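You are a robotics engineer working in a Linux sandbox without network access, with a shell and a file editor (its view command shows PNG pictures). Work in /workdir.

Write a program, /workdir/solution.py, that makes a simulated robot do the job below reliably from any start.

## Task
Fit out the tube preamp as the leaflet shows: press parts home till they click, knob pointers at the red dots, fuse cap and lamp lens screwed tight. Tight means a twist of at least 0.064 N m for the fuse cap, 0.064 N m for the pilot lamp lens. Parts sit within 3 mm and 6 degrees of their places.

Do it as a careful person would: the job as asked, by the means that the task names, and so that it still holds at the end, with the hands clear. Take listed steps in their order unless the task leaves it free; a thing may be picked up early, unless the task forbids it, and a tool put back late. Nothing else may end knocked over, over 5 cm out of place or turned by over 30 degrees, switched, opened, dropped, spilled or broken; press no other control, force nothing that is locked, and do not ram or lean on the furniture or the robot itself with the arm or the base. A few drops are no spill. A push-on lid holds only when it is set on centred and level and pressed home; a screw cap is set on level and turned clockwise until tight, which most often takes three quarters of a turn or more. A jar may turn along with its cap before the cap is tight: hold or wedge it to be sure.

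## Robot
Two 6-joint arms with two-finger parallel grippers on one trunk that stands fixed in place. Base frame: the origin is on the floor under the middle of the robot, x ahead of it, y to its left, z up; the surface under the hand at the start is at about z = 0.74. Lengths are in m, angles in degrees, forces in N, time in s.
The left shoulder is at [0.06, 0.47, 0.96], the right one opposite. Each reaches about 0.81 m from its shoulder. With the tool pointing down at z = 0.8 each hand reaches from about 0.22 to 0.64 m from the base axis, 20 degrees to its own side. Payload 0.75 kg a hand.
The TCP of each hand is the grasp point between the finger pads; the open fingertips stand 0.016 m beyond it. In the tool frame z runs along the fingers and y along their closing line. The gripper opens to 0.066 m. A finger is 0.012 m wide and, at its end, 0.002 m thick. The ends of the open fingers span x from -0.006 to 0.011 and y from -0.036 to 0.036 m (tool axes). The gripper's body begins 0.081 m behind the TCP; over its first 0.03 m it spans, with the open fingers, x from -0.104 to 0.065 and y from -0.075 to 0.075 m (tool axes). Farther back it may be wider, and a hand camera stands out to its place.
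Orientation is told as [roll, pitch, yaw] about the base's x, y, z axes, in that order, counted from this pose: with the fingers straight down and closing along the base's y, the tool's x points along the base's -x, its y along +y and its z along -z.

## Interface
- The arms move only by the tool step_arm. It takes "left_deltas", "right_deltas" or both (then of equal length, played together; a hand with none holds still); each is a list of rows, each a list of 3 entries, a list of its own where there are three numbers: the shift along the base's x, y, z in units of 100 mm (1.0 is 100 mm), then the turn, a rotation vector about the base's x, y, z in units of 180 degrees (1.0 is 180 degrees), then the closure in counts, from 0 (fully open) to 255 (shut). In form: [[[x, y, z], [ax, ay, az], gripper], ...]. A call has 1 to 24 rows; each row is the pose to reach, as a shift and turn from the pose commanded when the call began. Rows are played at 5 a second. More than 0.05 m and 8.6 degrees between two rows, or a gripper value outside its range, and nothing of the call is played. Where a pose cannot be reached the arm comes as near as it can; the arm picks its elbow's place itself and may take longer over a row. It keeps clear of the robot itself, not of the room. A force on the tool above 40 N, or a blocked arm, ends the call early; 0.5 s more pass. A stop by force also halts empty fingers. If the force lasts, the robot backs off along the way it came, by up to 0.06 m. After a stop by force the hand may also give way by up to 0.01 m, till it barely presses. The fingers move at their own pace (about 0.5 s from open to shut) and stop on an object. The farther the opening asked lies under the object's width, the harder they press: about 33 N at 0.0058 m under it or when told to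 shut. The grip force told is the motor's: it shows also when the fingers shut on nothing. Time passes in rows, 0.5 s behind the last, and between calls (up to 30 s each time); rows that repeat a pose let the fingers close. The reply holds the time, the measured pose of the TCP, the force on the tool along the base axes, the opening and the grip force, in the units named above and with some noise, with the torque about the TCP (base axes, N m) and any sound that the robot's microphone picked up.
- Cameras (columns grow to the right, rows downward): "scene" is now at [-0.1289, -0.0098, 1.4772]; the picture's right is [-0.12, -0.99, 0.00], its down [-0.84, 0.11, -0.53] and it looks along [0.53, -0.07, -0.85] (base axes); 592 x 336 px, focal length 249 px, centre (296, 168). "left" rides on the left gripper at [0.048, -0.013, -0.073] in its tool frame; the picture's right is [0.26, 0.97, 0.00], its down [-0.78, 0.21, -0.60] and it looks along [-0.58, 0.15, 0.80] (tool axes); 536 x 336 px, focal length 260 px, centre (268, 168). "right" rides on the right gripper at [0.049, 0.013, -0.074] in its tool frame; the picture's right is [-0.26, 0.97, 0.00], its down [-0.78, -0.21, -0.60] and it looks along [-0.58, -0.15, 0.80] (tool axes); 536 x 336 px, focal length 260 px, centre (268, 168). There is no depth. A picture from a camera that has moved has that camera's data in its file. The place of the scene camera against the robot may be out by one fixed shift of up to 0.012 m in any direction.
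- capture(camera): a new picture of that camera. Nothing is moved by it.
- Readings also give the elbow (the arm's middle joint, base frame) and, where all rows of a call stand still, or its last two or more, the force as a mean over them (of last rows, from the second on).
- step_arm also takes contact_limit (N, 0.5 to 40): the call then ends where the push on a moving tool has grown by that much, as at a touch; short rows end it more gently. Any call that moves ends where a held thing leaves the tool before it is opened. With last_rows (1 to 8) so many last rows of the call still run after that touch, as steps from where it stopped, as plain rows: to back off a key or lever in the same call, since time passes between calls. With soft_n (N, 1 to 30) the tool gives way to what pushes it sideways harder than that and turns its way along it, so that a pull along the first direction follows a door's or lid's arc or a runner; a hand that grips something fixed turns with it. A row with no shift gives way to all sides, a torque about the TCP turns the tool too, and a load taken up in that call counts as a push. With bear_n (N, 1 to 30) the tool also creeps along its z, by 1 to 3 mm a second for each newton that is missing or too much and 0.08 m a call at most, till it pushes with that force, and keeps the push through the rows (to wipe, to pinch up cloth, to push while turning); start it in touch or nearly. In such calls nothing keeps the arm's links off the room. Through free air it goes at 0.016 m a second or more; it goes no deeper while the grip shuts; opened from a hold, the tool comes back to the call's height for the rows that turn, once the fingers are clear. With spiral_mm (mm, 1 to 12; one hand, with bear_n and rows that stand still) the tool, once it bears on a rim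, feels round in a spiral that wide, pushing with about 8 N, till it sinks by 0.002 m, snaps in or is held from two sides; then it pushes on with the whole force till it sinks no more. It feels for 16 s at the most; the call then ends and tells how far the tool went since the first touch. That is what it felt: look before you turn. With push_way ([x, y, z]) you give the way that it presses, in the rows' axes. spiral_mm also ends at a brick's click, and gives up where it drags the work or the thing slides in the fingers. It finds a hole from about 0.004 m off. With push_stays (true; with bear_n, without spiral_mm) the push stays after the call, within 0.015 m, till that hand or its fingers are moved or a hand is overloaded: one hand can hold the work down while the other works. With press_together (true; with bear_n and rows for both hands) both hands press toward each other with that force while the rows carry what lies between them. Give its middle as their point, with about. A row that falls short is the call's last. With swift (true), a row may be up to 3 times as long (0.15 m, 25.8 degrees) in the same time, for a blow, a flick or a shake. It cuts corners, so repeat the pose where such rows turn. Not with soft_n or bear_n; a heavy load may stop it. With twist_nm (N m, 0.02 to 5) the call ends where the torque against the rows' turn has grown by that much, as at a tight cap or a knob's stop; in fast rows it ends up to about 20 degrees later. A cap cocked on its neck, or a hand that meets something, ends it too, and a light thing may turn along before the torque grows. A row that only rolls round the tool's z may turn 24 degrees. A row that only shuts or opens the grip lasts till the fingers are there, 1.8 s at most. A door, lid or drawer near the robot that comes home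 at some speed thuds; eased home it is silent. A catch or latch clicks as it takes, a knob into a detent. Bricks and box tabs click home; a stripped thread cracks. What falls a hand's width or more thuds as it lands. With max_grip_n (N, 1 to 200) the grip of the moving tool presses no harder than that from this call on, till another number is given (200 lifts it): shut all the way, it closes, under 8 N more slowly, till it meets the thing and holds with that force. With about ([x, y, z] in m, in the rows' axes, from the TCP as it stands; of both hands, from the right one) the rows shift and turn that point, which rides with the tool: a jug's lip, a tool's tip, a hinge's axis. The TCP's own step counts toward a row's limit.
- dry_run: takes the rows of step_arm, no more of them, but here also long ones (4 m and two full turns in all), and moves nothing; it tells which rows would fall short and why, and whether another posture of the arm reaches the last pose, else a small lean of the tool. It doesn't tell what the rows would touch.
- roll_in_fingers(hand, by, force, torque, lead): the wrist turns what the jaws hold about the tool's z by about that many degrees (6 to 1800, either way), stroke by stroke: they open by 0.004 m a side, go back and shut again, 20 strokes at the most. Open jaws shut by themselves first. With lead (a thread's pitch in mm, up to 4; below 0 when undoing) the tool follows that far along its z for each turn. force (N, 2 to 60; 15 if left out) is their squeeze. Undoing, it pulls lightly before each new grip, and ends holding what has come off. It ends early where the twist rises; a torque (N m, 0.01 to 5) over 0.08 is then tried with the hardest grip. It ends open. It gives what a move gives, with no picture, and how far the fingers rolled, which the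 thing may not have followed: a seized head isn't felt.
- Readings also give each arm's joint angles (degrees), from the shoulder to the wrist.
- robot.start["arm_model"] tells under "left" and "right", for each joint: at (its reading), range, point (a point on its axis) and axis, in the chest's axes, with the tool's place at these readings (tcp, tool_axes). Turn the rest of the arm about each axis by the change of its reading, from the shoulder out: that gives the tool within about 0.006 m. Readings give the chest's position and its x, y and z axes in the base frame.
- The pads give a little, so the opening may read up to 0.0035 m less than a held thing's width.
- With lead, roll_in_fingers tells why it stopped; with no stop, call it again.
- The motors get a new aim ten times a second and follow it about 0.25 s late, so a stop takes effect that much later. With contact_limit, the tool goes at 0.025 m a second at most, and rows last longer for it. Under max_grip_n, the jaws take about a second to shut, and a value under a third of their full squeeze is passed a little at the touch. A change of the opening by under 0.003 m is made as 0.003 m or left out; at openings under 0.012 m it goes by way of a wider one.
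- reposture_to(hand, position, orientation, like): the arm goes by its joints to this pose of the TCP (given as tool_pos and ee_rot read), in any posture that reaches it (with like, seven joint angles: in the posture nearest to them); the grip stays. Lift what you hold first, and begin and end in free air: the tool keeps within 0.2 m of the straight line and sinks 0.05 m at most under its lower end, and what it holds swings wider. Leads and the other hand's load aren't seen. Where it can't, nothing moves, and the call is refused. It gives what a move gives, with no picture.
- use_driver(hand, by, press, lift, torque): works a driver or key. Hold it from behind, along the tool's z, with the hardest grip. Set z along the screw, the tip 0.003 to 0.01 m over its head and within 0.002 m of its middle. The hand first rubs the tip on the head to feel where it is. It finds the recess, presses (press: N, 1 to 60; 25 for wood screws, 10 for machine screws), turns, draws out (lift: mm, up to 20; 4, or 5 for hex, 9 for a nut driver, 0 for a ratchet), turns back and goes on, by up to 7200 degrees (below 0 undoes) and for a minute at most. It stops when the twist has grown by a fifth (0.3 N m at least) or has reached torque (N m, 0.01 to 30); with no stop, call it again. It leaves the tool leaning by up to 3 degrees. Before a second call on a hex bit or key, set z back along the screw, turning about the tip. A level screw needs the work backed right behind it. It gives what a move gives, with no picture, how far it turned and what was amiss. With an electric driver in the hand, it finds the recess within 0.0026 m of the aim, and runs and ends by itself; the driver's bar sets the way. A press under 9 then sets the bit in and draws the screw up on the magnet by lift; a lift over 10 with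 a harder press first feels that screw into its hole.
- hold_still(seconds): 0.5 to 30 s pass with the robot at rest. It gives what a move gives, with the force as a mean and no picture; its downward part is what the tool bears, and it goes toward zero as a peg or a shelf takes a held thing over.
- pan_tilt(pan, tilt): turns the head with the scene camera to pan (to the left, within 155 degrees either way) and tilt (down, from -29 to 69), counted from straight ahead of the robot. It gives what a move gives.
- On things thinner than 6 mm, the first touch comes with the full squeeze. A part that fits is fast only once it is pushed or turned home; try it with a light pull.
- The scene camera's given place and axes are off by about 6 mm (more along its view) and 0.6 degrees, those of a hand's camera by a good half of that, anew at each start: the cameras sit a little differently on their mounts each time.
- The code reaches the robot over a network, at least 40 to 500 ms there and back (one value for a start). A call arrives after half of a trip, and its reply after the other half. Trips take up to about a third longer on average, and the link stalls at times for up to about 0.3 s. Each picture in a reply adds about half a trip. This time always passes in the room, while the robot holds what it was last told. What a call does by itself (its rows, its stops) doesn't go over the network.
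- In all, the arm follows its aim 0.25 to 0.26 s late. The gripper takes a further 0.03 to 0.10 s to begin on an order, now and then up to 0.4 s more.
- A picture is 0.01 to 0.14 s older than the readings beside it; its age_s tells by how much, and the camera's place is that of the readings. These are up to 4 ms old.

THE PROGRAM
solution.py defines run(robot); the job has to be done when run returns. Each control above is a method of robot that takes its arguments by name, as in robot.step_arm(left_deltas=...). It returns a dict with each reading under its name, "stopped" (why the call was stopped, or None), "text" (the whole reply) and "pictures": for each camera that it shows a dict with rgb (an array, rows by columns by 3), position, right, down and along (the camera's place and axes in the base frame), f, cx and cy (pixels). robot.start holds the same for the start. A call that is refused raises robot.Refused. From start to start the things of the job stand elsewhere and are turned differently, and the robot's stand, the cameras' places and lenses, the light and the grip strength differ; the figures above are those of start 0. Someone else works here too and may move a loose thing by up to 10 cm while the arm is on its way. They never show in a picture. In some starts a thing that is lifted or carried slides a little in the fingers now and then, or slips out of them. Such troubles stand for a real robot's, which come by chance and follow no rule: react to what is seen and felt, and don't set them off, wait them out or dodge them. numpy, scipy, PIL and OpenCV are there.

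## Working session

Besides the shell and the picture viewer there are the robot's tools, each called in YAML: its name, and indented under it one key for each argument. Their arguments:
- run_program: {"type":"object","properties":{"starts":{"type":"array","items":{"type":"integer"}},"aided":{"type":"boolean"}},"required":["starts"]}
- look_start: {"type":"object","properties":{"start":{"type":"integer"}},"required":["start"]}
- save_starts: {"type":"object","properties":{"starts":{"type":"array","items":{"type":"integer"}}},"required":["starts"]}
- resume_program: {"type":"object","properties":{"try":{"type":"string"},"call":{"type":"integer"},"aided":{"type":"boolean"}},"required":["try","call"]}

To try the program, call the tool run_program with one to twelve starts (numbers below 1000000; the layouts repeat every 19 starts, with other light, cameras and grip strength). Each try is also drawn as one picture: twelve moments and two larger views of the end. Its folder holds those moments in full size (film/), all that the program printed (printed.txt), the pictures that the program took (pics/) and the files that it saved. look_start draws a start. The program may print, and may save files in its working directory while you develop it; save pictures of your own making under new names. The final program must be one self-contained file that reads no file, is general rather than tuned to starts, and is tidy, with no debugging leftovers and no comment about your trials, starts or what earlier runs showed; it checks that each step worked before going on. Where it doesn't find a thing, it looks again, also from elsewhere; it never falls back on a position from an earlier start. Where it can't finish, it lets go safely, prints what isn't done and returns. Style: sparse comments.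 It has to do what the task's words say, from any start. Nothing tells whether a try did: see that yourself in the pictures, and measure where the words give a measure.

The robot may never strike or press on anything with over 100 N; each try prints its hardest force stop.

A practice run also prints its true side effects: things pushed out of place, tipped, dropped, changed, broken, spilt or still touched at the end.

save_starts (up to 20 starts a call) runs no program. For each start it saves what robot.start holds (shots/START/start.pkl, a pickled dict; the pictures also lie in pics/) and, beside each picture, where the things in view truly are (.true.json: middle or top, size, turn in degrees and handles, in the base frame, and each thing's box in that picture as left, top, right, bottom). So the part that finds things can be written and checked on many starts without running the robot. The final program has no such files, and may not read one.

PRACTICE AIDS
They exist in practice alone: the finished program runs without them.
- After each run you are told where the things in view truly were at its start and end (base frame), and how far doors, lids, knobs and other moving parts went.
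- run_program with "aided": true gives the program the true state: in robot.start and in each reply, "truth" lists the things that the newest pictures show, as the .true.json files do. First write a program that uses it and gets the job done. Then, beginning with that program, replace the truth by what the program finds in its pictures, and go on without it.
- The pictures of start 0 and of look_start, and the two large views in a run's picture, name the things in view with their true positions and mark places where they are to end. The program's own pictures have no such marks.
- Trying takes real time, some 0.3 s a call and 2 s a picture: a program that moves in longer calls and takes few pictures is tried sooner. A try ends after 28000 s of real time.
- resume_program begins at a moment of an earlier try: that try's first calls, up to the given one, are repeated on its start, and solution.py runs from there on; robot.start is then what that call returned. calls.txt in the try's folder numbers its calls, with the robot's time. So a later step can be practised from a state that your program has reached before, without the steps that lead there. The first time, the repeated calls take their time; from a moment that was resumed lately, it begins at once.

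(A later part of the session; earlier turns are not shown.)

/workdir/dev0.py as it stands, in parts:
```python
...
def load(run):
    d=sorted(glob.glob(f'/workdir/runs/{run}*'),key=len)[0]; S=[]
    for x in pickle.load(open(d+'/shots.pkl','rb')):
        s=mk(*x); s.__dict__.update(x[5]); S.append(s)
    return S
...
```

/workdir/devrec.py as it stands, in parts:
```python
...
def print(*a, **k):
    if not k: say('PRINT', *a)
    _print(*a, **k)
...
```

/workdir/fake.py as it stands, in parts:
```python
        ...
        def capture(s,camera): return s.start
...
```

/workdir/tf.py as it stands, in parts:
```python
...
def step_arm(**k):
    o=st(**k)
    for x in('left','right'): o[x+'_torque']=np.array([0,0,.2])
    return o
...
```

```bash
cd /workdir; cat lg.sh; for s in 1 5 13; do echo == $s; grep -E "DROP|TRUE|places|examined|PRINT|relay|move|DONE|>> (stop|heard: th|the)" runs/025_start$s/log.txt | cut -c1-210 | head -42; done
```

```text
#!/bin/bash
# lg.sh run [regex to drop]
sed -e 's/bias \[0.0 0.0 0.0\] //; s/  */ /g; s/\[ /[/g; s/-0\.0/0/g; s/0\.0/0/g; s/(right hand)//; s/(left hand)//; s/the force on the tool passed its limit/LIMIT/; s/(the readings are from after the stop)//' /workdir/runs/$1/log.txt | grep -Ev "${2:-zzz}" | cut -c1-${3:-170}
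== 1
 115 trans INPUT2: move left [ 87 306  -4] h-30 t20 [60 51 39] h-30 t20
 122 trans INPUT2:shut load 1.56 1.54 moved [0.0 0.0 0.0] tilt 1 yaw 0 bias [0.0 0.0 0.0] | err [-1.4 -0.1 -0.8] yaw 0 tilt 0
 126 trans INPUT2:lift    >> stopped in row 6 (left hand): the held thing left the tool;=
 126 trans INPUT2:lift PRINT INPUT 2: the input transformer has left the fingers
 128 trans INPUT2:lift    >> heard: thud, thud
 142 trans INPUT2:stock TRUE input transformer [-657.0  773.0 -773.0] tilt 180
 142 trans INPUT2:stock places [108 198 -32] [ 71 224 -12] [ 95 221 -34]
 167 trans INPUT2:examine examined 0.62 [np.float64(0.53)] [ 89.5 230.2 -16.6] h55 l1 | err [-1.5  0.2 -2.6] yaw 0 tilt 0
 178 trans INPUT2:examine PRINT INPUT 2: the arm met something on its way
 197 trans INPUT2:stock TRUE input transformer [-657.0  773.0 -773.0] tilt 180
 197 trans INPUT2:stock places [101 225 -15] [-90 136  16] [ 97 227 -29]
 222 trans INPUT2:examine examined 0.25 [np.float64(0.25)] [-80.5 108.8  29.5] h0 l0 
 234 trans INPUT2:examine PRINT INPUT 2: the arm met something on its way
 256 trans INPUT2:stock TRUE input transformer [-657.0  773.0 -773.0] tilt 180
 256 trans INPUT2:stock places [103 224 -28] [-90 135  17]
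 282 trans INPUT2:examine examined 0.24 [np.float64(0.24)] [-80.6 145.0 -13.5] h0 l0 
 294 trans INPUT2:examine PRINT INPUT 2: the arm met something on its way
 313 trans INPUT2:stock TRUE input transformer [-657.0  773.0 -773.0] tilt 180
 313 trans INPUT2:stock places [ 97 222 -13] [105 224 -31] [-91 138  20]
 338 trans INPUT2:examine examined 0.23 [] [-78.5 129.8 -36.4] h92 l90 
 350 trans INPUT2:examine PRINT INPUT 2: the arm met something on its way
 355 trans INPUT2: PRINT GAVE UP dev: too many stock takings
 355 tube V4:     move left [-42 301  -8] h-30 t20 [  0 -21  35] h-30 t20
 366 tube V4:shut load 1.29 1.08 moved [-0.1  0.2 -0.4] tilt 0 yaw -0 bias [0.0 0.0 0.0] | err [-1.3 -1.0 -0.4] yaw 0 tilt 0
 371 tube V4:high DROP at [-22.8 268.3  27.2]
 374 tube V4:high PRINT V4: the small tube has left the fingers
 389 tube V4:stock places [-21 268 -14] [142 349 -36] [129 347 -30] [100 352 -51] [ 86 351 -50]
 417 tube V4:examine examined 0.50 [np.float64(0.5)] [-21.9 267.8 -14.0] h0 l0 | err [-0.9 -1.2 -7.0] yaw -1 tilt 0
 417 tube V4:examine move left [-43 235  -9] h0 t24 [ -1 -22  35] h0 t24
 431 tube V4:shut load 1.29 1.20 moved [-0.3 -0.1  0.3] tilt 0 yaw -0 bias [-0.6  0.7  0.0] | err [-1.8 -0.6  0.3] yaw 0 tilt 0
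 438 tube V4:high load 1.00 0.96 moved [-0.0  0.0  0.0] tilt 0 yaw -0 bias [0.3 0.5 0.2] | err [-0.3 -0.3  0.5] yaw 0 tilt 1
 441 tube V4:down load 1.28 1.26 moved [-0.0  0.0  0.0] tilt 1 yaw 0 bias [ 0.5  0.7 -0.1] | err [-0.1  0.0  0.5] yaw 0 tilt 1
 450 tube V4:after DONE
 460 shiel V4:    relay right [  88 -276   -6] h40 t8 [-186  -51  -18] h40 t8
 468 shiel V4:shut load 1.30 1.00 moved [-0.1 -0.1  0.5] tilt 0 yaw -0 bias [0.0 0.0 0.0] | err [ 2.6  1.0 -1.7] yaw -1 tilt 0
 474 shiel V4:high DROP at [  53.6 -244.8   62.2]
 475 shiel V4:high    >> heard: thud
 476 shiel V4:high PRINT V4: the tube shield has left the fingers
 492 shiel V4:stock places [ 171 -330  -52] [ 139 -183  -46] [ 141 -179  -49] [ 155 -340  -37] [ 154 -247  -40] [161 -92 -38] [  85 -273  -37] [  88 -265  -44]
 521 shiel V4:examine examined 0.42 [] [ 172.1 -330.2  -52.4] h91 l88 
 521 shiel V4:examine PRINT V4: the tube shield lies where no hand can take it
 540 shiel V4:stock places [ 170 -330  -46] [ 150 -349  -49] [ 141 -352  -34] [  51 -249  -19] [ 160 -242  -25] [ 146 -318  -36] [  76 -348  -50] [ 125 -329  -47]
== 5
 118 trans INPUT2: move left [ 87 306  -4] h-30 t20 [60 51 39] h-30 t20
 125 trans INPUT2:shut load 1.48 1.35 moved [0.4 0.2 0.7] tilt 1 yaw 0 bias [0.0 0.0 0.0] | err [-1.1  0.1 -1.1] yaw 0 tilt 1
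 130 trans INPUT2:high DROP at [ 83.6 306.4  13.0]
 133 trans INPUT2:high    >> heard: thud
 133 trans INPUT2:high PRINT INPUT 2: the input transformer has left the fingers
 148 trans INPUT2:stock TRUE input transformer [ -28.0  939.0 -784.0] tilt 90
 148 trans INPUT2:stock places [101 210 -27] [111 194 -40] [104 207 -46] [ 72 174 -12]
 172 trans INPUT2:examine examined 0.71 [np.float64(0.71)] [ 90.5 229.7 -13.5] h0 l0 | err [ 0.5 -0.3  0.5] yaw 0 tilt 0
 187 trans INPUT2:examine examined 0.23 [np.float64(0.23)] [ 58.4 190.3  29.5] h0 l0 
 204 trans INPUT2:examine PRINT INPUT 2: need at least one array to concatenate
 222 trans INPUT2:stock TRUE input transformer [ -28.0  939.0 -784.0] tilt 90
 222 trans INPUT2:stock places [-45 151  19] [-21 141  22] [ 99 226 -33]
 246 trans INPUT2:examine examined 0.21 [] [-15.3 132.2  10.4] h88 l91 
 260 trans INPUT2:examine examined 0.25 [np.float64(0.25)] [ -6.4 130.7 -13.5] h0 l0 
 278 trans INPUT2:examine PRINT INPUT 2: need at least one array to concatenate
 297 trans INPUT2:stock TRUE input transformer [ -28.0  939.0 -784.0] tilt 90
 297 trans INPUT2:stock places [104 224 -16] [-42 151  18] [148 171 -51] [-24 148  22]
 321 trans INPUT2:examine examined 0.23 [] [-64.0 135.2  17.8] h-180 l89 
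 337 trans INPUT2:examine examined 0.27 [] [162.9 162.8 -43.3] h89 l90 
 354 trans INPUT2:examine PRINT INPUT 2: need at least one array to concatenate
 372 trans INPUT2:stock TRUE input transformer [ -28.0  939.0 -784.0] tilt 90
 372 trans INPUT2:stock places [ 99 225 -23] [-41 150  14] [125 198 -39] [126 198 -38] [-21 135  15]
 395 trans INPUT2:examine examined 0.21 [] [-15.3 132.7  11.0] h88 l90 
 410 trans INPUT2:examine examined 0.39 [] [ 95.1 224.6 -13.9] h135 l10 | err [ 5.1 -5.4  0.1] yaw 0 tilt 0
 424 trans INPUT2:examine examined 0.23 [] [-13.2 131.8   6.0] h90 l90 
 441 trans INPUT2:examine PRINT INPUT 2: need at least one array to concatenate
 444 trans INPUT2: PRINT GAVE UP dev: too many stock takings
 444 tube V4:     move left [-42 301  -8] h-40 t16 [  0 -21  35] h-40 t16
 454 tube V4:shut load 1.32 1.28 moved [-0.0 -0.0 -0.0] tilt 0 yaw -0 bias [0.0 0.0 0.0] | err [-0.6  0.4 -0.6] yaw 0 tilt 0
 459 tube V4:high DROP at [  6.3 216.1  31.2]
 462 tube V4:high PRINT V4: the small tube has left the fingers
 478 tube V4:stock places [  7 217 -14] [ -4 101  19] [-73 133  15] [160 350 -44] [-15 139   8] [147 349 -36] [124 351 -38]
 507 tube V4:examine examined 0.48 [np.float64(0.48)] [ 19.2 234.7 -14.0] h0 l0 | err [11.2 18.7 -7.0] yaw -1 tilt 0 | err [-0.8 -0.3  0.0] yaw 0 tilt 0
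 522 tube V4:examine examined 0.31 [np.float64(0.31)] [  2.5 128.0  -7.0] h0 l0 
 537 tube V4:examine examined 0.34 [np.float64(0.23)] [-71.3 130.3   4.4] h-5 l95 
 554 tube V4:examine examined 0.29 [] [174.9 357.9 -56.1] h180 l90 
 569 tube V4:examine examined 0.29 [] [-20.6 111.7   3.5] h91 l90 
 587 tube V4:stock places [  7 215 -14] [ -5 149  17] [155 350 -47] [-76 136  14] [136 348 -33] [131 351 -48] [ 90 351 -48] [-24 139   9]
 617 tube V4:examine examined 0.48 [np.float64(0.48)] [ 20.0 235.0 -14.0] h0 l0 | err [12.0 19.0 -7.0] yaw -1 tilt 0 | err [0.0 0.0 0.0] yaw 0 tilt 0
 632 tube V4:examine examined 0.28 [] [-19.9 122.5   2.6] h-90 l92 
 650 tube V4:examine examined 0.28 [] [177.8 356.8 -59.0] h178 l89 
 665 tube V4:examine examined 0.34 [np.float64(0.24)] [-70.4 129.0   2.9] h-8 l90 
== 13
 131 trans INPUT2: move left [ 88 306  -4] h-30 t20 [60 51 39] h-30 t20
 140 trans INPUT2:shut load 1.49 1.44 moved [0.0 0.0 0.0] tilt 1 yaw 0 bias [0.0 0.0 0.0] | err [-0.2  0.5  0.9] yaw 0 tilt 0
 146 trans INPUT2:high DROP at [ 84.9 304.8  11.1]
 149 trans INPUT2:high PRINT INPUT 2: the input transformer has left the fingers
 167 trans INPUT2:stock TRUE input transformer [125.0 317.0 -18.0] tilt 90
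 167 trans INPUT2:stock places [129 318 -20]* [115 318 -19]* [ 98 215 -10] [156 323 -33] [149 319 -18] [ 93 227 -33]
 192 trans INPUT2:examine examined 0.54 [np.float64(0.33)] [124.4 317.3 -19.4] h5 l90 | err [-0.6  0.3 -1.4] yaw 3 tilt 90
 192 trans INPUT2:examine relay left [123 317 -12] h-175 t24 [-184    1  -37] h29 t24
 215 trans INPUT2:shut load 1.26 0.83 moved [-1.1 -0.6 -0.4] tilt 90 yaw 95 bias [0.0 0.0 0.0] | err [5.1 0.4 1.9] yaw 4 tilt 90
 232 trans INPUT2:high load 1.26 1.25 moved [0.0 0.0 0.0] tilt 90 yaw -57 bias [0.0 0.0 0.0] | err [-5.3 -1.8  1.9] yaw 208 tilt 91
 242 trans INPUT2: relay left [-189   -4  -39] h29 t48 [-190 -100  -25] h180 t42
 256 trans INPUT2:shut load 1.18 1.01 moved [0.8 1.0 2.8] tilt 87 yaw -87 bias [0.0 0.0 0.0] | err [-1.8  0.4 -1.2] yaw 209 tilt 90
 269 trans INPUT2:high PRINT INPUT 2: the arm met something on its way
 284 trans INPUT2:high load 1.24 1.19 moved [-0.0  0.0  0.0] tilt 0 yaw -179 bias [0.0 0.0 0.0] | err [-2.0  1.5  0.2] yaw 210 tilt 3
 293 trans INPUT2: move left [ 87 231  -4] h-20 t20 [59 51 39] h-20 t20
 309 trans INPUT2:shut load 1.52 1.47 moved [0.0 0.0 0.0] tilt 0 yaw 0 bias [0.0 0.0 0.0] | err [-0.1  0.9 -0.2] yaw 0 tilt 0
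 316 trans INPUT2:high load 1.34 0.97 moved [-0.3  0.6 -2.3] tilt 2 yaw -0 bias [0.0 0.0 0.0] | err [ 0.1  0.7 -0.7] yaw 1 tilt 2
 320 trans INPUT2:down load 1.51 1.46 moved [-0.4  0.3 -0.7] tilt 2 yaw -0 bias [ 0.2 -0.1  0.2] | err [ 1.1 -0.2 -0.1] yaw 1 tilt 2
 330 trans INPUT2:after DONE
 330 tube V4:     move left [-43 302  -8] h-20 t20 [ -1 -21  35] h-20 t20
 348 tube V4:shut load 1.10 0.91 moved [0.1 0.1 0.9] tilt 1 yaw 0 bias [0.0 0.0 0.0] | err [-0.4  0.2  0.4] yaw 1 tilt 2
 354 tube V4:high DROP at [-22.7 270.3  69.7]
 356 tube V4:high    >> heard: thud
 358 tube V4:high PRINT V4: the small tube has left the fingers
 376 tube V4:stock places [-20 269 -14] [135 350 -37] [ 92 351 -38] [104 353 -52] [-22 128   3] [ 59 351 -37] [ 73 353 -51] [-24 148  10] [135 187 -29]
 405 tube V4:examine examined 0.50 [np.float64(0.5)] [-22.4 270.4  -7.0] h0 l0 | err [-0.4  1.4  0.0] yaw 0 tilt 0
 405 tube V4:examine move left [-45 235  -9] h0 t28 [ -2 -22  35] h0 t28
 422 tube V4:shut load 1.20 0.97 moved [-0.4 -0.7 -0.7] tilt 1 yaw 0 bias [-0.3 -0.2  0.2] | err [-1.0  1.0  0.7] yaw 0 tilt 0
 431 tube V4:high load 1.09 1.03 moved [0.0 0.0 0.0] tilt 0 yaw -0 bias [ 0.3 -0.2  0.2] | err [-0.1 -0.2  0.0] yaw -1 tilt 1
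 435 tube V4:down load 1.24 1.21 moved [0.1 0.3 1.4] tilt 2 yaw 1 bias [ 0.6 -0.6  0.1] | err [0.5 0.0 0.0] yaw 0 tilt 1
 445 tube V4:after DONE
 450 fuse FUSE:   move right [ -49 -335  -17] h20 t0 [ -58 -131   44] h43 t0
 458 fuse FUSE:shut load 0.75 0.74 moved [-0.0 -0.0  0.0] tilt 0 yaw -0 bias [0.0 0.0 0.0] | err [0.9 0.9 0.6] yaw 0 tilt 0
 463 fuse FUSE:high DROP at [ -50.0 -334.6   22.9]
 467 fuse FUSE:high PRINT FUSE: the fuse has left the fingers
 485 fuse FUSE:stock places [ -49 -334  -34] [  34 -184  -59] [ -49 -333  -32] [  31 -198  -47] [ -99 -258  -46]
 511 fuse FUSE:examine examined 0.58 [np.float64(0.58)] [ -49.5 -334.2  -34.0] h0 l0 | err [0.5 0.8 0.0] yaw 10 tilt 0
 511 fuse FUSE:examine move right [ -49 -334  -17] h30 t0 [ -58 -131   44] h43 t0
 523 fuse FUSE:shut load 0.69 0.67 moved [ 0.0 -0.0  0.0] tilt 0 yaw -0 bias [0.0 0.0 0.0] | err [0.6 0.8 0.5] yaw 10 tilt 0
 530 fuse FUSE:high load 0.74 0.74 moved [-0.0 -0.0  0.0] tilt 1 yaw 13 bias [ 0.1 -0.6  0.4] | err [-0.6 -0.6  0.7] yaw 23 tilt 1
 533 fuse FUSE:down load 0.91 0.91 moved [-0.0 -0.0  0.0] tilt 0 yaw 13 bias [ 0.3  0.1 -0.5] | err [ 0.4  0.4 -0.8] yaw 23 tilt 0
 539 fuse FUSE:after DONE
```

```bash
cd /workdir && sed -n 20,50p runs/025_start1/log.txt | cut -c1-220; grep -n "" runs/025_start1/calls.txt | sed -n 48,72p | cut -c1-260; ls runs/025_start1/film runs/025_start1/pics | head -70
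```

```text
 105 trans INPUT2: wall 139
 115 trans INPUT2: move left [ 87 306  -4] h-30 t20 [60 51 39] h-30 t20
 118 trans INPUT2:pre locate 1.53 [ 0.8 -0.2 -0.7] yaw 0 | err [-2.2 -0.2 -0.2] yaw 0 tilt 0
 121 trans INPUT2:at locate 1.52 [ 0.1 -0.1 -0.5] yaw 0 | err [-2.1 -0.3 -0.7] yaw 0 tilt 0
 121 trans INPUT2:at grasp error [ 0.2 -1.3  0.3]
 122 trans INPUT2:shut width 35.0
 122 trans INPUT2:shut load 1.56 1.54 moved [0.0 0.0 0.0] tilt 1 yaw 0 bias [0.0 0.0 0.0] | err [-1.4 -0.1 -0.8] yaw 0 tilt 0
 126 trans INPUT2:lift    >> stopped in row 6 (left hand): the held thing left the tool;=
 126 trans INPUT2:lift PRINT INPUT 2: the input transformer has left the fingers
 128 trans INPUT2:lift    >> heard: thud, thud
 129 trans INPUT2: wall 178
 142 trans INPUT2:stock TRUE input transformer [-657.0  773.0 -773.0] tilt 180
 142 trans INPUT2:stock places [108 198 -32] [ 71 224 -12] [ 95 221 -34]
 167 trans INPUT2:examine examined 0.62 [np.float64(0.53)] [ 89.5 230.2 -16.6] h55 l1 | err [-1.5  0.2 -2.6] yaw 0 tilt 0
 178 trans INPUT2:examine    >> left hand out of reach, approached as far as the arm can: row 11 (row 11: the arm would meet the robot's body; short by 0.03 m and 6.0 degrees)
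 178 trans INPUT2:examine PRINT INPUT 2: the arm met something on its way
 180 trans INPUT2: wall 250
 197 trans INPUT2:stock TRUE input transformer [-657.0  773.0 -773.0] tilt 180
 197 trans INPUT2:stock places [101 225 -15] [-90 136  16] [ 97 227 -29]
 222 trans INPUT2:examine examined 0.25 [np.float64(0.25)] [-80.5 108.8  29.5] h0 l0 
 234 trans INPUT2:examine    >> left hand out of reach, approached as far as the arm can: row 18 (row 18: the arm would meet the robot's body; short by 0.019 m and 4.0 degrees)
 234 trans INPUT2:examine PRINT INPUT 2: the arm met something on its way
 235 trans INPUT2:examine    >> left hand out of reach, approached as far as the arm can: row 1 (row 1: the arm would meet the robot's body; short by 0.017 m and 2.0 degrees)
 236 trans INPUT2:examine    >> left hand out of reach, approached as far as the arm can: row 1 (row 1: the arm would meet the robot's body; short by 0.007 m and 0.0 degrees)
 236 trans INPUT2:examine    >> left hand out of reach, approached as far as the arm can: row 1 (row 1: the arm would meet the robot's body; short by 0.007 m and 0.0 degrees)
 240 trans INPUT2: wall 327
 256 trans INPUT2:stock TRUE input transformer [-657.0  773.0 -773.0] tilt 180
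 256 trans INPUT2:stock places [103 224 -28] [-90 135  17]
 282 trans INPUT2:examine examined 0.24 [np.float64(0.24)] [-80.6 145.0 -13.5] h0 l0 
 294 trans INPUT2:examine    >> left hand out of reach, approached as far as the arm can: row 18 (row 18: the arm would meet the robot's body; short by 0.02 m and 4.0 degrees)
 294 trans INPUT2:examine PRINT INPUT 2: the arm met something on its way
48:48 104.9 s capture
49:49 115.1 s step_arm
50:50 118.0 s step_arm
51:51 118.2 s capture
52:52 120.6 s step_arm
53:53 120.8 s capture
54:54 122.5 s step_arm
55:55 122.8 s capture
56:56 126.2 s step_arm
57:57 128.4 s step_arm
58:58 129.3 s reposture_to
59:59 131.6 s step_arm
60:60 131.8 s capture
61:61 134.8 s step_arm
62:62 134.9 s capture
63:63 139.2 s step_arm
64:64 139.3 s capture
65:65 142.1 s step_arm
66:66 142.3 s capture
67:67 158.1 s step_arm
68:68 158.3 s capture
69:69 161.9 s step_arm
70:70 162.1 s capture
71:71 167.4 s step_arm
72:72 167.5 s capture
runs/025_start1/film:
00_0s.png
01_32s.png
02_60s.png
03_97s.png
04_129s.png
05_178s.png
06_245s.png
07_329s.png
08_412s.png
09_540s.png
10_691s.png
11_796s.png

runs/025_start1/pics:
000_left.json
000_left.png
000_right.json
000_right.png
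000_scene.json
000_scene.png
005_left.json
005_left.png
007_left.json
007_left.png
010_left.json
010_left.png
012_left.json
012_left.png
016_left.json
016_left.png
020_left.json
020_left.png
024_right.json
024_right.png
027_right.json
027_right.png
029_right.json
029_right.png
033_right.json
033_right.png
036_right.json
036_right.png
038_right.json
038_right.png
042_left.json
042_left.png
045_left.json
045_left.png
047_left.json
047_left.png
050_left.json
050_left.png
054_right.json
054_right.png
057_right.json
057_right.png
059_right.json
059_right.png
062_right.json
062_right.png
066_left.json
066_left.png
068_left.json
068_left.png
071_left.json
071_left.png
077_left.json
077_left.png
079_left.json
```

View /workdir/runs/025_start1/film.png

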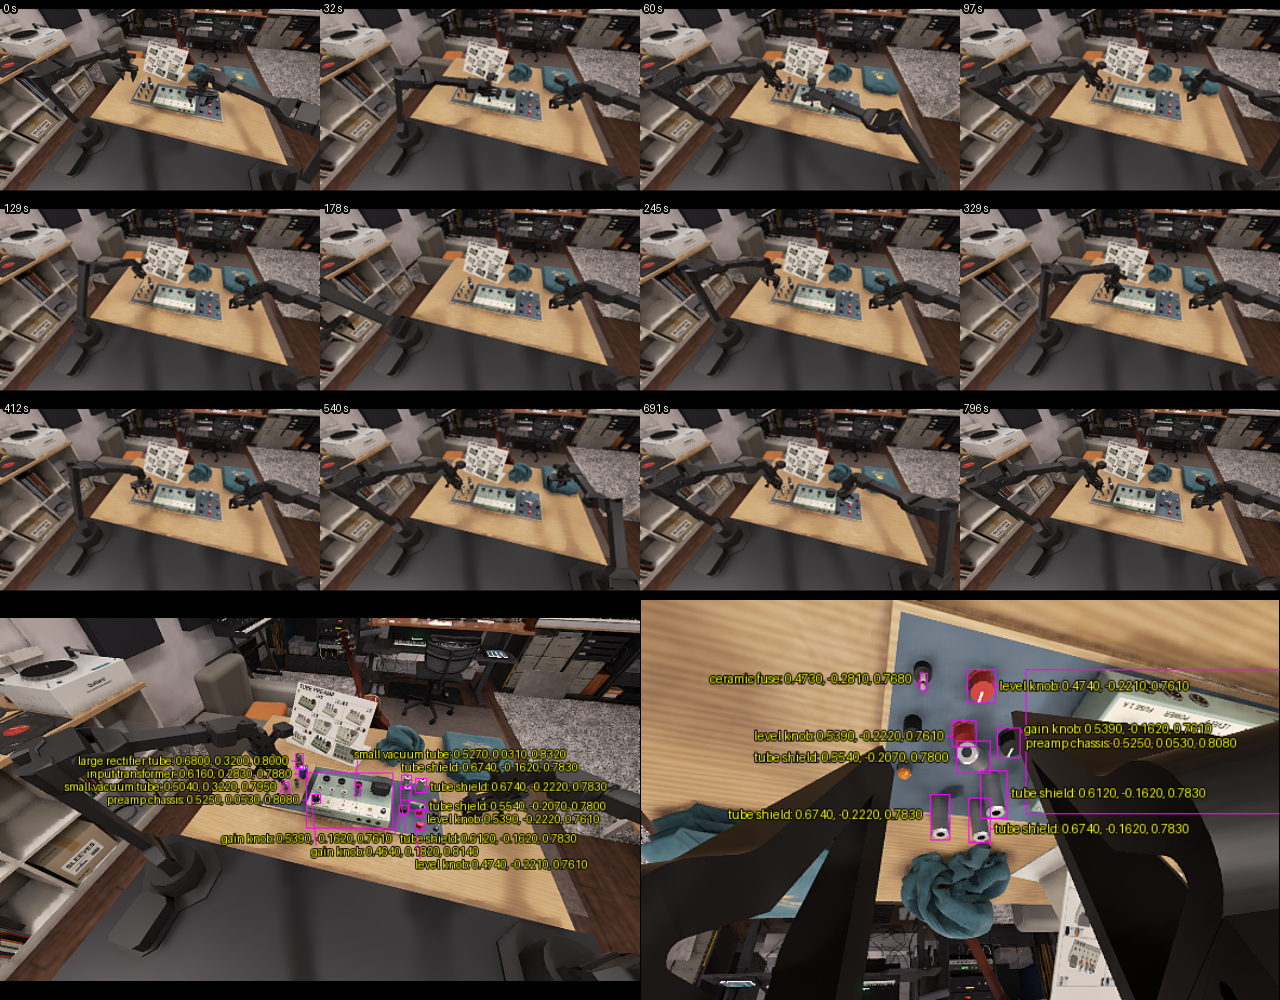

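```bash
cd /workdir && python3 - <<'F'
import pickle,numpy as np
np.set_printoptions(precision=1,suppress=True,linewidth=200)
L=pickle.load(open('runs/025_start1/log.pkl','rb'))
for e in L:
    if 118<e['t']<130: print(e['t'],e['tag'],len(e['aims']),e['tool'][:3,3]*1000,'w %.1f'%(e['w']*1000),e['F'],e['M']*10)
F
grep -l "left the tool" runs/*/log.txt | while read f; do grep -H "left the tool" $f | cut -c1-150; done | head -40; grep -l "has left the fingers" runs/0{1,2}[0-3]*/printed.txt | head -20
cat > solution.py <<'F'
def run(robot):
    print(robot.start['text'][:900])
    r = robot.capture(camera='left'); r = robot.capture(camera='scene')
    for t in r.get('truth') or []:
        if 'transf' in t['name']: print(t)
F
```

```text
120.6 trans INPUT2:at 8 [ 87.5 304.9  -5.4] w 50.0 [0.5 0.3 5.6] [ 1.   3.3 -1. ]
122.5 trans INPUT2:shut 1 [ 87.6 305.1  -5.8] w 35.0 [-10.3   1.8   4.2] [-1.3 -3.8  1.1]
126.2 trans INPUT2:lift 6 [ 87.5 304.2  14.5] w 0.0 [ 2.9 -0.6  1.2] [-0.7  3.5 -0.2]
128.4 trans INPUT2:lift 7 [ 92.1 303.3  61.9] w 0.0 [ 0.9 -0.7 -7.3] [-1.1 -3.6  1.6]
runs/014_start5/log.txt: 330 transformer INPUT1:press    >> stopped in row 3 (left hand): the held thing left the tool;=
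runs/021_start33/log.txt: 901 lens POWER:screw    >> stopped in row 5 (right hand): the held thing left the tool;=
runs/025_start1/log.txt: 126 trans INPUT2:lift    >> stopped in row 6 (left hand): the held thing left the tool;=
runs/022_start47/printed.txt
```

resume_program:
  try: "025_start1"
  call: 56
  aided: true

```text
start 1: the program ran to its end; ended at 127 s after 2 calls; force stops 0; side effects: w input0 on the floor; picture: runs/026_start1/film.png
truly, at the start (base frame, m): preamp chassis middle [0.525, 0.053, 0.808], turned -90.0 degrees; small vacuum tube middle [0.487, 0.354, 0.788], turned -90.0 degrees; tube shield middle [0.674, -0.162, 0.783], turned -90.0 degrees; small vacuum tube middle [0.486, 0.289, 0.788], turned -90.0 degrees; tube shield middle [0.674, -0.222, 0.783], turned -90.0 degrees; small vacuum tube middle [0.547, 0.353, 0.788], turned -90.0 degrees; tube shield middle [0.612, -0.162, 0.783], turned -90.0 degrees; small vacuum tube middle [0.546, 0.288, 0.788], turned -90.0 degrees; tube shield middle [0.612, -0.222, 0.783], turned -90.0 degrees; input transformer middle [0.617, 0.358, 0.788], turned -90.0 degrees; input transformer middle [0.616, 0.283, 0.788], turned -90.0 degrees; large rectifier tube middle [0.679, 0.321, 0.8], turned -90.0 degrees; gain knob middle [0.539, -0.162, 0.761], turned -90.0 degrees; level knob middle [0.539, -0.222, 0.761], turned -90.0 degrees; gain knob middle [0.474, -0.161, 0.761], turned -90.0 degrees; level knob middle [0.474, -0.221, 0.761], turned -90.0 degrees
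truly, at the end (base frame, m): preamp chassis middle [0.525, 0.053, 0.808], turned -90.0 degrees; ceramic fuse middle [0.473, -0.281, 0.768], turned -90.0 degrees; small vacuum tube middle [0.487, 0.354, 0.788], turned -90.0 degrees; tube shield middle [0.674, -0.162, 0.783], turned -90.0 degrees; small vacuum tube middle [0.486, 0.289, 0.788], turned -90.0 degrees; tube shield middle [0.674, -0.222, 0.783], turned -90.0 degrees; small vacuum tube middle [0.547, 0.353, 0.788], turned -90.0 degrees; tube shield middle [0.612, -0.162, 0.783], turned -90.0 degrees; small vacuum tube middle [0.546, 0.288, 0.788], turned -90.0 degrees; tube shield middle [0.612, -0.222, 0.783], turned -90.0 degrees; input transformer middle [0.675, 0.568, 0.758], turned -94.0 degrees; input transformer middle [0.616, 0.283, 0.788], turned -90.0 degrees; large rectifier tube middle [0.68, 0.32, 0.8], turned -91.0 degrees; gain knob middle [0.539, -0.162, 0.761], turned -90.0 degrees; level knob middle [0.539, -0.222, 0.761], turned -90.0 degrees; gain knob middle [0.474, -0.161, 0.761], turned -90.0 degrees
time_s: 126.2
left_tool_pos: [0.6182, 0.3584, 0.8175]
left_ee_rot: [-2.3, -21.4, -26.4]
left_contact_force: [3.6, -1.3, 1.3]
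left_torque: [-0.08, 0.36, -0.03]
left_width: 0.0
left_grasp_force: 16.5
left_joint angles: [8.2, 40.4, 0.0, 78.8, 13.2, 41.8, -27.0]
left_elbow: [0.2972, 0.4359, 1.1499]
right_tool_pos: [0.3755, -0.2911, 0.9856]
right_ee_rot: [2.7, -14.5, 26.5]
right_contact_force: [-0.7, 0.2, -0.9]
right_torque: [0.07, 0.0, -0.04]
right_width: 0.066
right_grasp_force: 0.0
right_joint angles: [28.3, -6.5, 0.0, 113.2, 2.7, 58.9, 0.2]
right_elbow: [0.0821, -0.4579, 1.265]
left joints allow a turn about the tool's z of: [140.0, -200.0]
chest position: [0.0, -0.0002, 0.9598]
chest axes: [[1.0, 0.0, 0.0], [0.0, 1.0, 0.0], [0.0, 0.0, 1.0]]
head pan, tilt: [14.5, 48.9]
stopped in row 6 (left hand): the held thing left the tool; the commanded pose is now the measured one
{'name': 'input transformer', 'centre': [0.672, 0.526, 0.758], 'size': [0.036, 0.036, 0.059], 'yaw': 86.0, 'tilt': 90, 'foot_top_z': [0.735, 0.781]}
{'name': 'input transformer', 'centre': [0.616, 0.283, 0.788], 'size': [0.036, 0.036, 0.059], 'yaw': -90.0, 'tilt': 0, 'foot_top_z': [0.759, 0.818]}
```

```bash
cd /workdir && cat > solution.py <<'F'
def run(robot):
    def show(r):
        c = robot.capture(camera='left')
        t = [t for t in c.get('truth') or [] if 'transf' in t['name'] and t['centre'][1] > .31]
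        print(r['time_s'], r['left_tool_pos'], r['left_width'], r['left_grasp_force'], r.get('stopped'), [(x['centre'], x['tilt'], x['yaw']) for x in t])
    for k in range(10):
        show(robot.step_arm(left_deltas=[[[0, 0, .04], [0, 0, 0], 255]]))
F
```

```text
(no output)
```

resume_program:
  try: "025_start1"
  call: 55
  aided: true

```text
start 1: the program ran to its end; ended at 135 s after 20 calls; force stops 0; side effects: w input0 is still touched; picture: runs/027_start1/film.png
truly, at the start (base frame, m): preamp chassis middle [0.525, 0.053, 0.808], turned -90.0 degrees; small vacuum tube middle [0.487, 0.354, 0.788], turned -90.0 degrees; tube shield middle [0.674, -0.162, 0.783], turned -90.0 degrees; small vacuum tube middle [0.486, 0.289, 0.788], turned -90.0 degrees; tube shield middle [0.674, -0.222, 0.783], turned -90.0 degrees; small vacuum tube middle [0.547, 0.353, 0.788], turned -90.0 degrees; tube shield middle [0.612, -0.162, 0.783], turned -90.0 degrees; small vacuum tube middle [0.546, 0.288, 0.788], turned -90.0 degrees; tube shield middle [0.612, -0.222, 0.783], turned -90.0 degrees; input transformer middle [0.617, 0.358, 0.788], turned -90.0 degrees; input transformer middle [0.616, 0.283, 0.788], turned -90.0 degrees; large rectifier tube middle [0.679, 0.321, 0.8], turned -90.0 degrees; gain knob middle [0.539, -0.162, 0.761], turned -90.0 degrees; level knob middle [0.539, -0.222, 0.761], turned -90.0 degrees; gain knob middle [0.474, -0.161, 0.761], turned -90.0 degrees; level knob middle [0.474, -0.221, 0.761], turned -90.0 degrees
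truly, at the end (base frame, m): preamp chassis middle [0.525, 0.053, 0.808], turned -90.0 degrees; ceramic fuse middle [0.473, -0.281, 0.768], turned -90.0 degrees; small vacuum tube middle [0.487, 0.354, 0.788], turned -90.0 degrees; tube shield middle [0.674, -0.162, 0.783], turned -90.0 degrees; small vacuum tube middle [0.486, 0.289, 0.788], turned -90.0 degrees; tube shield middle [0.674, -0.222, 0.783], turned -90.0 degrees; small vacuum tube middle [0.547, 0.353, 0.788], turned -90.0 degrees; tube shield middle [0.612, -0.162, 0.783], turned -90.0 degrees; small vacuum tube middle [0.546, 0.288, 0.788], turned -90.0 degrees; tube shield middle [0.612, -0.222, 0.783], turned -90.0 degrees; input transformer middle [0.612, 0.358, 0.8], turned -91.0 degrees; input transformer middle [0.616, 0.283, 0.788], turned -90.0 degrees; large rectifier tube middle [0.679, 0.321, 0.8], turned -90.0 degrees; gain knob middle [0.539, -0.162, 0.761], turned -90.0 degrees; level knob middle [0.539, -0.222, 0.761], turned -90.0 degrees; gain knob middle [0.474, -0.161, 0.761], turned -90.0 degrees
123.8 [0.618, 0.3591, 0.7977] 0.035 27.9 None [([0.616, 0.357, 0.789], 0, -90.0)]
125.0 [0.618, 0.3591, 0.7976] 0.035 28.6 None [([0.616, 0.357, 0.789], 0, -90.0)]
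126.2 [0.6175, 0.3592, 0.7977] 0.035 28.1 None [([0.616, 0.358, 0.789], 1, -91.0)]
127.3 [0.6169, 0.3597, 0.7983] 0.0349 27.3 None [([0.615, 0.358, 0.789], 3, -91.0)]
128.4 [0.6159, 0.3602, 0.7988] 0.0349 28.3 None [([0.614, 0.359, 0.79], 6, -91.0)]
129.6 [0.6146, 0.3611, 0.7998] 0.0349 28.4 None [([0.613, 0.359, 0.791], 9, -92.0)]
130.8 [0.6138, 0.3616, 0.8027] 0.0349 27.4 None [([0.611, 0.36, 0.795], 10, -92.0)]
131.9 [0.6125, 0.3612, 0.8075] 0.0356 0.2 None [([0.614, 0.358, 0.796], 2, -91.0)]
133.1 [0.6123, 0.3612, 0.8106] 0.0348 28.6 None [([0.613, 0.358, 0.797], 2, -91.0)]
134.2 [0.6115, 0.3613, 0.8133] 0.0348 27.5 None [([0.612, 0.358, 0.8], 2, -91.0)]
```

```bash
cd /workdir && cp src_022/final.txt solution.py; sed -n '/^ 242 trans/,/^ 293 trans/p' runs/025_start13/log.txt | cut -c1-230; for s in 3 7 9; do echo == $s; grep -E "DROP|TRUE|places|examined|PRINT|relay|DONE|>> (stop|left|right)" runs/025_start$s/log.txt | sed 's/np.float64//g; s/  */ /g' | cut -c1-170 | head -70; done
```

```text
 242 trans INPUT2: wall 322
 242 trans INPUT2: relay left [-189   -4  -39] h29 t48 [-190 -100  -25] h180 t42
 248 trans INPUT2:pre locate 1.31 [1.1 4.0 0.5] yaw -61 | err [-1.9 -0.2  0.5] yaw 209 tilt 90
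 253 trans INPUT2:at locate 0.98 [ 0.5  0.3 -0.3] yaw -61 | err [-1.4  0.1  0.2] yaw 209 tilt 90
 253 trans INPUT2:at grasp error [-1.8 -1.0  0.4]
 256 trans INPUT2:shut width 34.8
 256 trans INPUT2:shut load 1.18 1.01 moved [0.8 1.0 2.8] tilt 87 yaw -87 bias [0.0 0.0 0.0] | err [-1.8  0.4 -1.2] yaw 209 tilt 90
 269 trans INPUT2:high    >> left hand out of reach, approached as far as the arm can: row 14 (row 14: the arm would meet the robot's body; short by 0.008 m and 0.0 degrees)
 269 trans INPUT2:high PRINT INPUT 2: the arm met something on its way
 284 trans INPUT2:high load 1.24 1.19 moved [-0.0  0.0  0.0] tilt 0 yaw -179 bias [0.0 0.0 0.0] | err [-2.0  1.5  0.2] yaw 210 tilt 3
 288 trans INPUT2:down lowered [ 4.6 -4.2 12.1] tilt 2.0 F [ 1.1 -1.8 20.2]
 293 trans INPUT2: wall 400
== 3
 134 trans INPUT2:high DROP at [ 87.9 270.5 31.7]
 138 trans INPUT2:high PRINT INPUT 2: the input transformer has left the fingers
 154 trans INPUT2:stock places [ 93 271 -14] [ 91 271 -9] [ 94 271 -17] [100 259 -35]
 179 trans INPUT2:examine examined 0.69 [(0.69)] [ 89.5 270.6 -6.5] h0 l0 | err [-1.1 -0.4 0.5] yaw -1 tilt 0
 210 trans INPUT2:after DONE
 229 tube V4:high DROP at [-38.3 297.5 52.6]
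 233 tube V4:high PRINT V4: the small tube has left the fingers
 249 tube V4:stock places [ 27 298 -33] [ -5 144 13] [ 96 351 -36] [127 348 -29] [ 87 350 -34] [ 63 352 -37] [ 46 351 -36]
 277 tube V4:examine examined 0.30 [] [ -3.7 130.9 2.3] h-12 l90 
 294 tube V4:examine examined 0.24 [] [114.4 359.2 -53.3] h180 l90 
 310 tube V4:examine examined 0.27 [] [164.7 359.1 -52.4] h-1 l93 
 326 tube V4:examine examined 0.25 [] [ 82.0 359.5 -52.3] h-179 l89 
 343 tube V4:stock places [ 20 301 -33] [149 351 -38] [140 349 -36] [ -1 149 6] [107 350 -37] [121 353 -51] [ 79 351 -38] [ 62 350 -36]
 372 tube V4:examine examined 0.29 [] [172.5 350.8 -51.9] h-179 l90 
 387 tube V4:examine examined 0.29 [] [ 4.1 125.9 0.1] h132 l88 
 404 tube V4:examine examined 0.26 [] [134.4 359.2 -53.1] h180 l89 
 419 tube V4:examine examined 0.25 [] [104.5 359.3 -52.6] h-179 l89 
 439 tube V4:stock places [ 11 -114 11] [ -96 -166 -51] [ 117 -193 -39]
 466 tube V4:examine examined 0.30 [] [ 29.2 -125.7 4.0] h29 l144 
 485 tube V4:examine examined 0.27 [] [ 106.1 -219.3 11.9] h171 l88 
 506 tube V4:stock places [-29 237 -33] [-100 -21 -10] [-76 269 -43]
 535 tube V4:examine examined 0.27 [(0.27)] [-65.3 248.1 -7.0] h0 l0 
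 535 tube V4:examine PRINT GAVE UP dev: too many stock takings
 549 shiel V4: relay right [ 87 -276 -6] h40 t12 [-186 -51 -18] h40 t12
 563 shiel V4:high DROP at [ 63.3 -246.2 71.9]
 566 shiel V4:high PRINT V4: the tube shield has left the fingers
 582 shiel V4:stock places [ 64 -248 -19] [ 64 -249 -19] [ 63 -248 -17] [ 103 -206 -16] [ 135 -183 -43] [ 175 -330 -54] [ 151 -227 -54] [ 156 -170 -34] [ 151 -144 -34]
 610 shiel V4:examine examined 0.61 [(0.61)] [ 66.0 -248.1 -18.5] h0 l0 | err [1.7 0.3 0.5] yaw 0 tilt 0
 610 shiel V4:examine relay right [ 65 -249 -6] h30 t8 [-186 -51 -18] h30 t8
 684 shiel V4:after PRINT V4: the tube shield has not stayed in its seat
 701 shiel V4:stock TRUE tube shield [-46.8 -21.4 13.0] tilt 90
 701 shiel V4:stock places [-45 -23 12]* [-18 -83 2] [ 8 -161 14] [ -22 -152 19] [140 136 -22] [ 55 -48 0] [155 -25 -41] [144 -58 -35]
 728 shiel V4:examine examined 0.45 [(0.27)] [-43.5 -23.2 11.5] h-33 l86 | err [ 3.3 -1.8 -1.5] yaw -32 tilt 90
 728 shiel V4:examine relay left [-41 -25 20] h-33 t12 [-188 48 -41] h-148 t8
 763 shiel V4: relay left [-191 44 -43] h-148 t42 [-191 -52 -21] h20 t48
 766 shiel V4:pre >> left hand out of reach, approached as far as the arm can: row 8 (row 8: the arm would meet the robot's body; short by 0.004 m and 3.0 degrees)
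 766 shiel V4:pre PRINT V4: the arm met something on its way
 769 shiel V4: relay left [-191 44 -43] h32 t42 [-190 -4 -21] h-140 t48
 847 shiel V4:press >> stopped in row 4 (left hand): the force on the tool passed its limit at 40 N (the readings are from after the stop);=
 866 shiel V4:press >> stopped in row 2 (left hand): the force on the tool passed its limit at 40 N (the readings are from after the stop);=
 877 shiel V4:after PRINT V4: the tube shield has not stayed in its seat
 893 shiel V4:stock TRUE tube shield [ 60.2 -53.1 13.0] tilt 90
 893 shiel V4:stock places [ 60 -55 12]* [-18 -81 2] [-18 -77 2] [-18 -72 2] [154 -30 -40] [ -22 -178 -54] [50 80 8] [145 9 -35]
 929 shiel V4:examine examined 0.43 [(0.3)] [ 36.0 -57.5 13.1] h76 l129 | err [-24.2 -4.4 0.1] yaw 157 tilt 90
 929 shiel V4:examine PRINT V4: the tube shield lies where no hand can take it
 950 shiel V4:stock TRUE tube shield [ 60.2 -53.1 13.0] tilt 90
 950 shiel V4:stock places [111 72 -38] [ 102 -211 -17] [124 64 -14] [170 27 -54] [177 -7 -60] [130 71 -19] [140 -11 -25] [ 33 -235 -35]
 984 shiel V4:examine examined 0.38 [(0.26)] [139.7 105.5 -28.8] h44 l125 
 984 shiel V4:examine PRINT V4: the tube shield lies where no hand can take it
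 990 shiel V4: PRINT GAVE UP dev: too many stock takings
1006 fuse FUSE:high DROP at [ -52.9 -335.8 18.7]
1009 fuse FUSE:high PRINT FUSE: the fuse has left the fingers
1025 fuse FUSE:stock TRUE ceramic fuse [ -38.4 -326.9 -38.0] tilt 127
1025 fuse FUSE:stock places [ 35 -181 -61] [ 37 -195 -48] [ -41 -326 -34]* [ -35 -323 -42]* [ -94 -216 -61]
1056 fuse FUSE:examine examined 0.24 [] [ 19.6 -206.0 -45.8] h123 l143 
1072 fuse FUSE:examine examined 0.45 [(0.28)] [ -40.1 -326.3 -36.4] h22 l128 | err [-1.7 0.6 1.6] yaw 103 tilt 127
1072 fuse FUSE:examine relay right [ -31 -323 -25] h22 t18 [-185 -150 -44] h145 t20
1100 fuse FUSE: relay right [-195 -140 -44] h145 t42 [-193 -137 -32] h-60 t48
1104 fuse FUSE:pre >> right hand out of reach, approached as far as the arm can: row 13 (row 13: the arm would meet the robot's body; short by 0.004 m and 2.0 degrees)
1104 fuse FUSE:pre PRINT FUSE: the arm met something on its way
1107 fuse FUSE: relay right [-195 -140 -44] h-35 t42 [-197 -90 -32] h140 t48
1164 fuse FUSE:after DONE
== 7
 128 recti RECTIF:high DROP at [124.5 133.6 21.4]
 131 recti RECTIF:high PRINT RECTIFIER: the rectifier has left the fingers
 146 recti RECTIF:stock TRUE large rectifier tube [111.0 177.0 -26.0] tilt 75
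 146 recti RECTIF:stock places [62 0 19] [ 41 -18 22] [44 58 20] [ 1 55 12] [-19 132 12] [35 26 20] [-13 107 16]
 173 recti RECTIF:examine examined 0.30 [(0.3)] [ 53.2 -14.0 17.7] h-53 l117 
 188 recti RECTIF:examine examined 0.32 [] [ 50.3 -21.6 10.2] h155 l50 
 202 recti RECTIF:examine examined 0.36 [(0.31)] [56.0 56.6 13.4] h135 l41 
 216 recti RECTIF:examine examined 0.24 [] [ 7.6 34.8 -17.4] h-88 l94 
 230 recti RECTIF:examine examined 0.23 [] [ -2.5 110.2 16.2] h94 l83 
 246 recti RECTIF:stock TRUE large rectifier tube [111.0 177.0 -26.0] tilt 75
 246 recti RECTIF:stock places [ -4 156 18] [-71 131 6] [ 93 341 -37]
 272 recti RECTIF:examine examined 0.27 [] [-18.3 127.7 -12.5] h-6 l90 
 286 recti RECTIF:examine examined 0.28 [] [-90.6 101.0 -45.9] h90 l89 
 303 recti RECTIF:examine examined 0.24 [] [ 86.4 358.8 -17.7] h-180 l91 
 318 recti RECTIF:examine examined 0.34 [] [119.2 174.5 -27.8] h105 l83 | err [ 8.2 -2.5 -1.8] yaw -25 tilt 75
 337 recti RECTIF:stock TRUE large rectifier tube [111.0 177.0 -26.0] tilt 75
 337 recti RECTIF:stock places [ -66 -148 25] [ -41 -141 5] [ -47 -117 8]
 362 recti RECTIF:examine examined 0.27 [(0.27)] [ -50.0 -122.9 5.0] h0 l0 
 376 recti RECTIF:examine examined 0.29 [(0.29)] [ -54.6 -128.5 5.0] h0 l0 
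 390 recti RECTIF:examine examined 0.30 [(0.3)] [ -54.6 -127.9 5.0] h0 l0 
 407 recti RECTIF:examine examined 0.27 [] [128.3 157.5 -46.5] h99 l90 
 425 recti RECTIF:stock TRUE large rectifier tube [111.0 177.0 -26.0] tilt 75
 425 recti RECTIF:stock places [-104 104 -14] [-103 15 -15] [-102 -41 -19] [-103 30 -14]
 450 recti RECTIF:examine examined 0.34 [] [-102.6 70.1 -11.6] h88 l91 
 464 recti RECTIF:examine examined 0.32 [] [-110.8 -10.1 9.3] h91 l90 
 483 recti RECTIF:examine examined 0.31 [] [-83.8 -27.8 -31.0] h-90 l90 
 501 recti RECTIF:examine examined 0.25 [] [122.0 170.0 -31.0] h105 l85 | err [11.0 -7.0 -5.0] yaw -25 tilt 75
 501 recti RECTIF:examine PRINT GAVE UP dev: too many stock takings
 531 tube V4:after DONE
 542 shiel V4: relay right [ 88 -275 -6] h40 t8 [-186 -51 -18] h40 t8
 558 shiel V4:high DROP at [ 58.2 -244.2 73.1]
 560 shiel V4:high PRINT V4: the tube shield has left the fingers
 575 shiel V4:stock places [ 60 -245 -19] [ 60 -245 -20] [ 64 -247 -17] [ 160 -275 -16] [ 95 -199 -15] [ 134 -181 -42] [ 173 -329 -53] [ 64 -152 8] [165 -94 -46]
 603 shiel V4:examine examined 0.63 [(0.63)] [ 60.1 -244.7 -18.5] h0 l0 | err [0.1 1.3 0.5] yaw 0 tilt 0
 603 shiel V4:examine relay right [ 60 -245 -6] h40 t4 [-185 -50 -18] h40 t4
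 677 shiel V4:after DONE
 694 knob LEVEL2:high DROP at [ -31.0 -130.7 39.2]
 697 knob LEVEL2:high PRINT LEVEL 2: the level knob has left the fingers
 711 knob LEVEL2:stock places [ -29 -131 10] [ 0 -270 -17] [ -28 -131 10] [ -25 -127 0]
 731 knob LEVEL2:examine examined 0.56 [(0.56)] [ -29.2 -131.1 9.5] h0 l0 | err [ 0.8 -0.1 0.5] yaw 1 tilt 0
 759 knob LEVEL2:after DONE
== 9
 124 recti RECTIF:high DROP at [145.4 233.5 22.0]
 127 recti RECTIF:high PRINT RECTIFIER: the rectifier has left the fingers
 142 recti RECTIF:stock places [149 235 -2] [155 233 -6] [106 361 -50] [271 170 -17]
 168 recti RECTIF:examine examined 0.64 [(0.64)] [147.5 236.2 5.0] h0 l0 | err [-0.4 0.9 -0.0] yaw 0 tilt 0
 198 recti RECTIF:after DONE
 214 tube V4:high DROP at [-25.4 271.5 30.8]
 218 tube V4:high PRINT V4: the small tube has left the fingers
 232 tube V4:stock places [-24 271 -14] [ -5 143 15] [-24 271 -22] [-86 150 10] [106 352 -50]
 259 tube V4:examine examined 0.53 [(0.53)] [-26.0 271.9 -7.0] h0 l0 | err [-1.5 -0.4 0.0] yaw -1 tilt 0
 289 tube V4:after DONE
 304 lens POWER:high DROP at [ 62.6 -271.0 75.8]
 307 lens POWER:high PRINT POWER: the lamp lens has left the fingers
 321 lens POWER:stock places [ 59 -271 -40] [ 58 -272 -38] [ -71 -289 -54] [ -75 -222 -16] [ -76 -210 -38] [ -86 -189 -24] [ -71 -249 -19]
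 340 lens POWER:examine examined 0.57 [(0.57)] [ 60.4 -271.9 -39.5] h0 l0 
 501 lens POWER:screw DONE
 501 knob GAIN1: relay right [ -49 -214 -27] h50 t4 [-185 -50 -39] h50 t4
 519 knob GAIN1:high DROP at [ -99.7 -135.6 36.5]
 521 knob GAIN1:high PRINT GAIN 1: the gain knob has left the fingers
 536 knob GAIN1:stock TRUE gain knob [-188.3 -136.7 -53.0] tilt 180
 536 knob GAIN1:stock places [-188 -136 -52]* [-188 -136 -49]* [-188 -144 -28] [ -1 -213 -29] [46 13 17] [ 20 -133 13] [34 -5 27]
 554 knob GAIN1:examine examined 0.46 [(0.46)] [-185.6 -135.9 -52.5] h0 l0 | err [2.7 0.8 0.5] yaw 2 tilt 180
 563 knob GAIN1:pre PRINT GAIN 1: the gain knob is no longer where it was
 581 knob GAIN1:stock TRUE gain knob [-188.3 -136.7 -53.0] tilt 180
 581 knob GAIN1:stock places [-188 -136 -52]* [-188 -136 -49]* [-188 -148 -33]
 600 knob GAIN1:examine examined 0.46 [(0.46)] [-189.6 -137.9 -52.5] h0 l0 | err [-1.3 -1.2 0.5] yaw 2 tilt 180
 608 knob GAIN1:pre PRINT GAIN 1: the gain knob is no longer where it was
 626 knob GAIN1:stock TRUE gain knob [-188.3 -136.7 -53.0] tilt 180
 626 knob GAIN1:stock places [-188 -136 -52]* [-188 -135 -52]* [-190 -144 -35]
 645 knob GAIN1:examine examined 0.46 [(0.46)] [-188.6 -137.9 -52.5] h0 l0 | err [-0.3 -1.2 0.5] yaw 2 tilt 180
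 653 knob GAIN1:pre PRINT GAIN 1: the gain knob is no longer where it was
 672 knob GAIN1:stock TRUE gain knob [-188.3 -136.7 -53.0] tilt 180
 672 knob GAIN1:stock places [-188 -136 -52]* [-188 -136 -51]* [-191 -145 -31]
 691 knob GAIN1:examine examined 0.45 [(0.45)] [-189.6 -136.9 -52.5] h0 l0 | err [-1.3 -0.2 0.5] yaw 2 tilt 180
 700 knob GAIN1:pre PRINT GAIN 1: the gain knob is no longer where it was
 702 knob GAIN1: PRINT GAVE UP dev: too many stock takings
```

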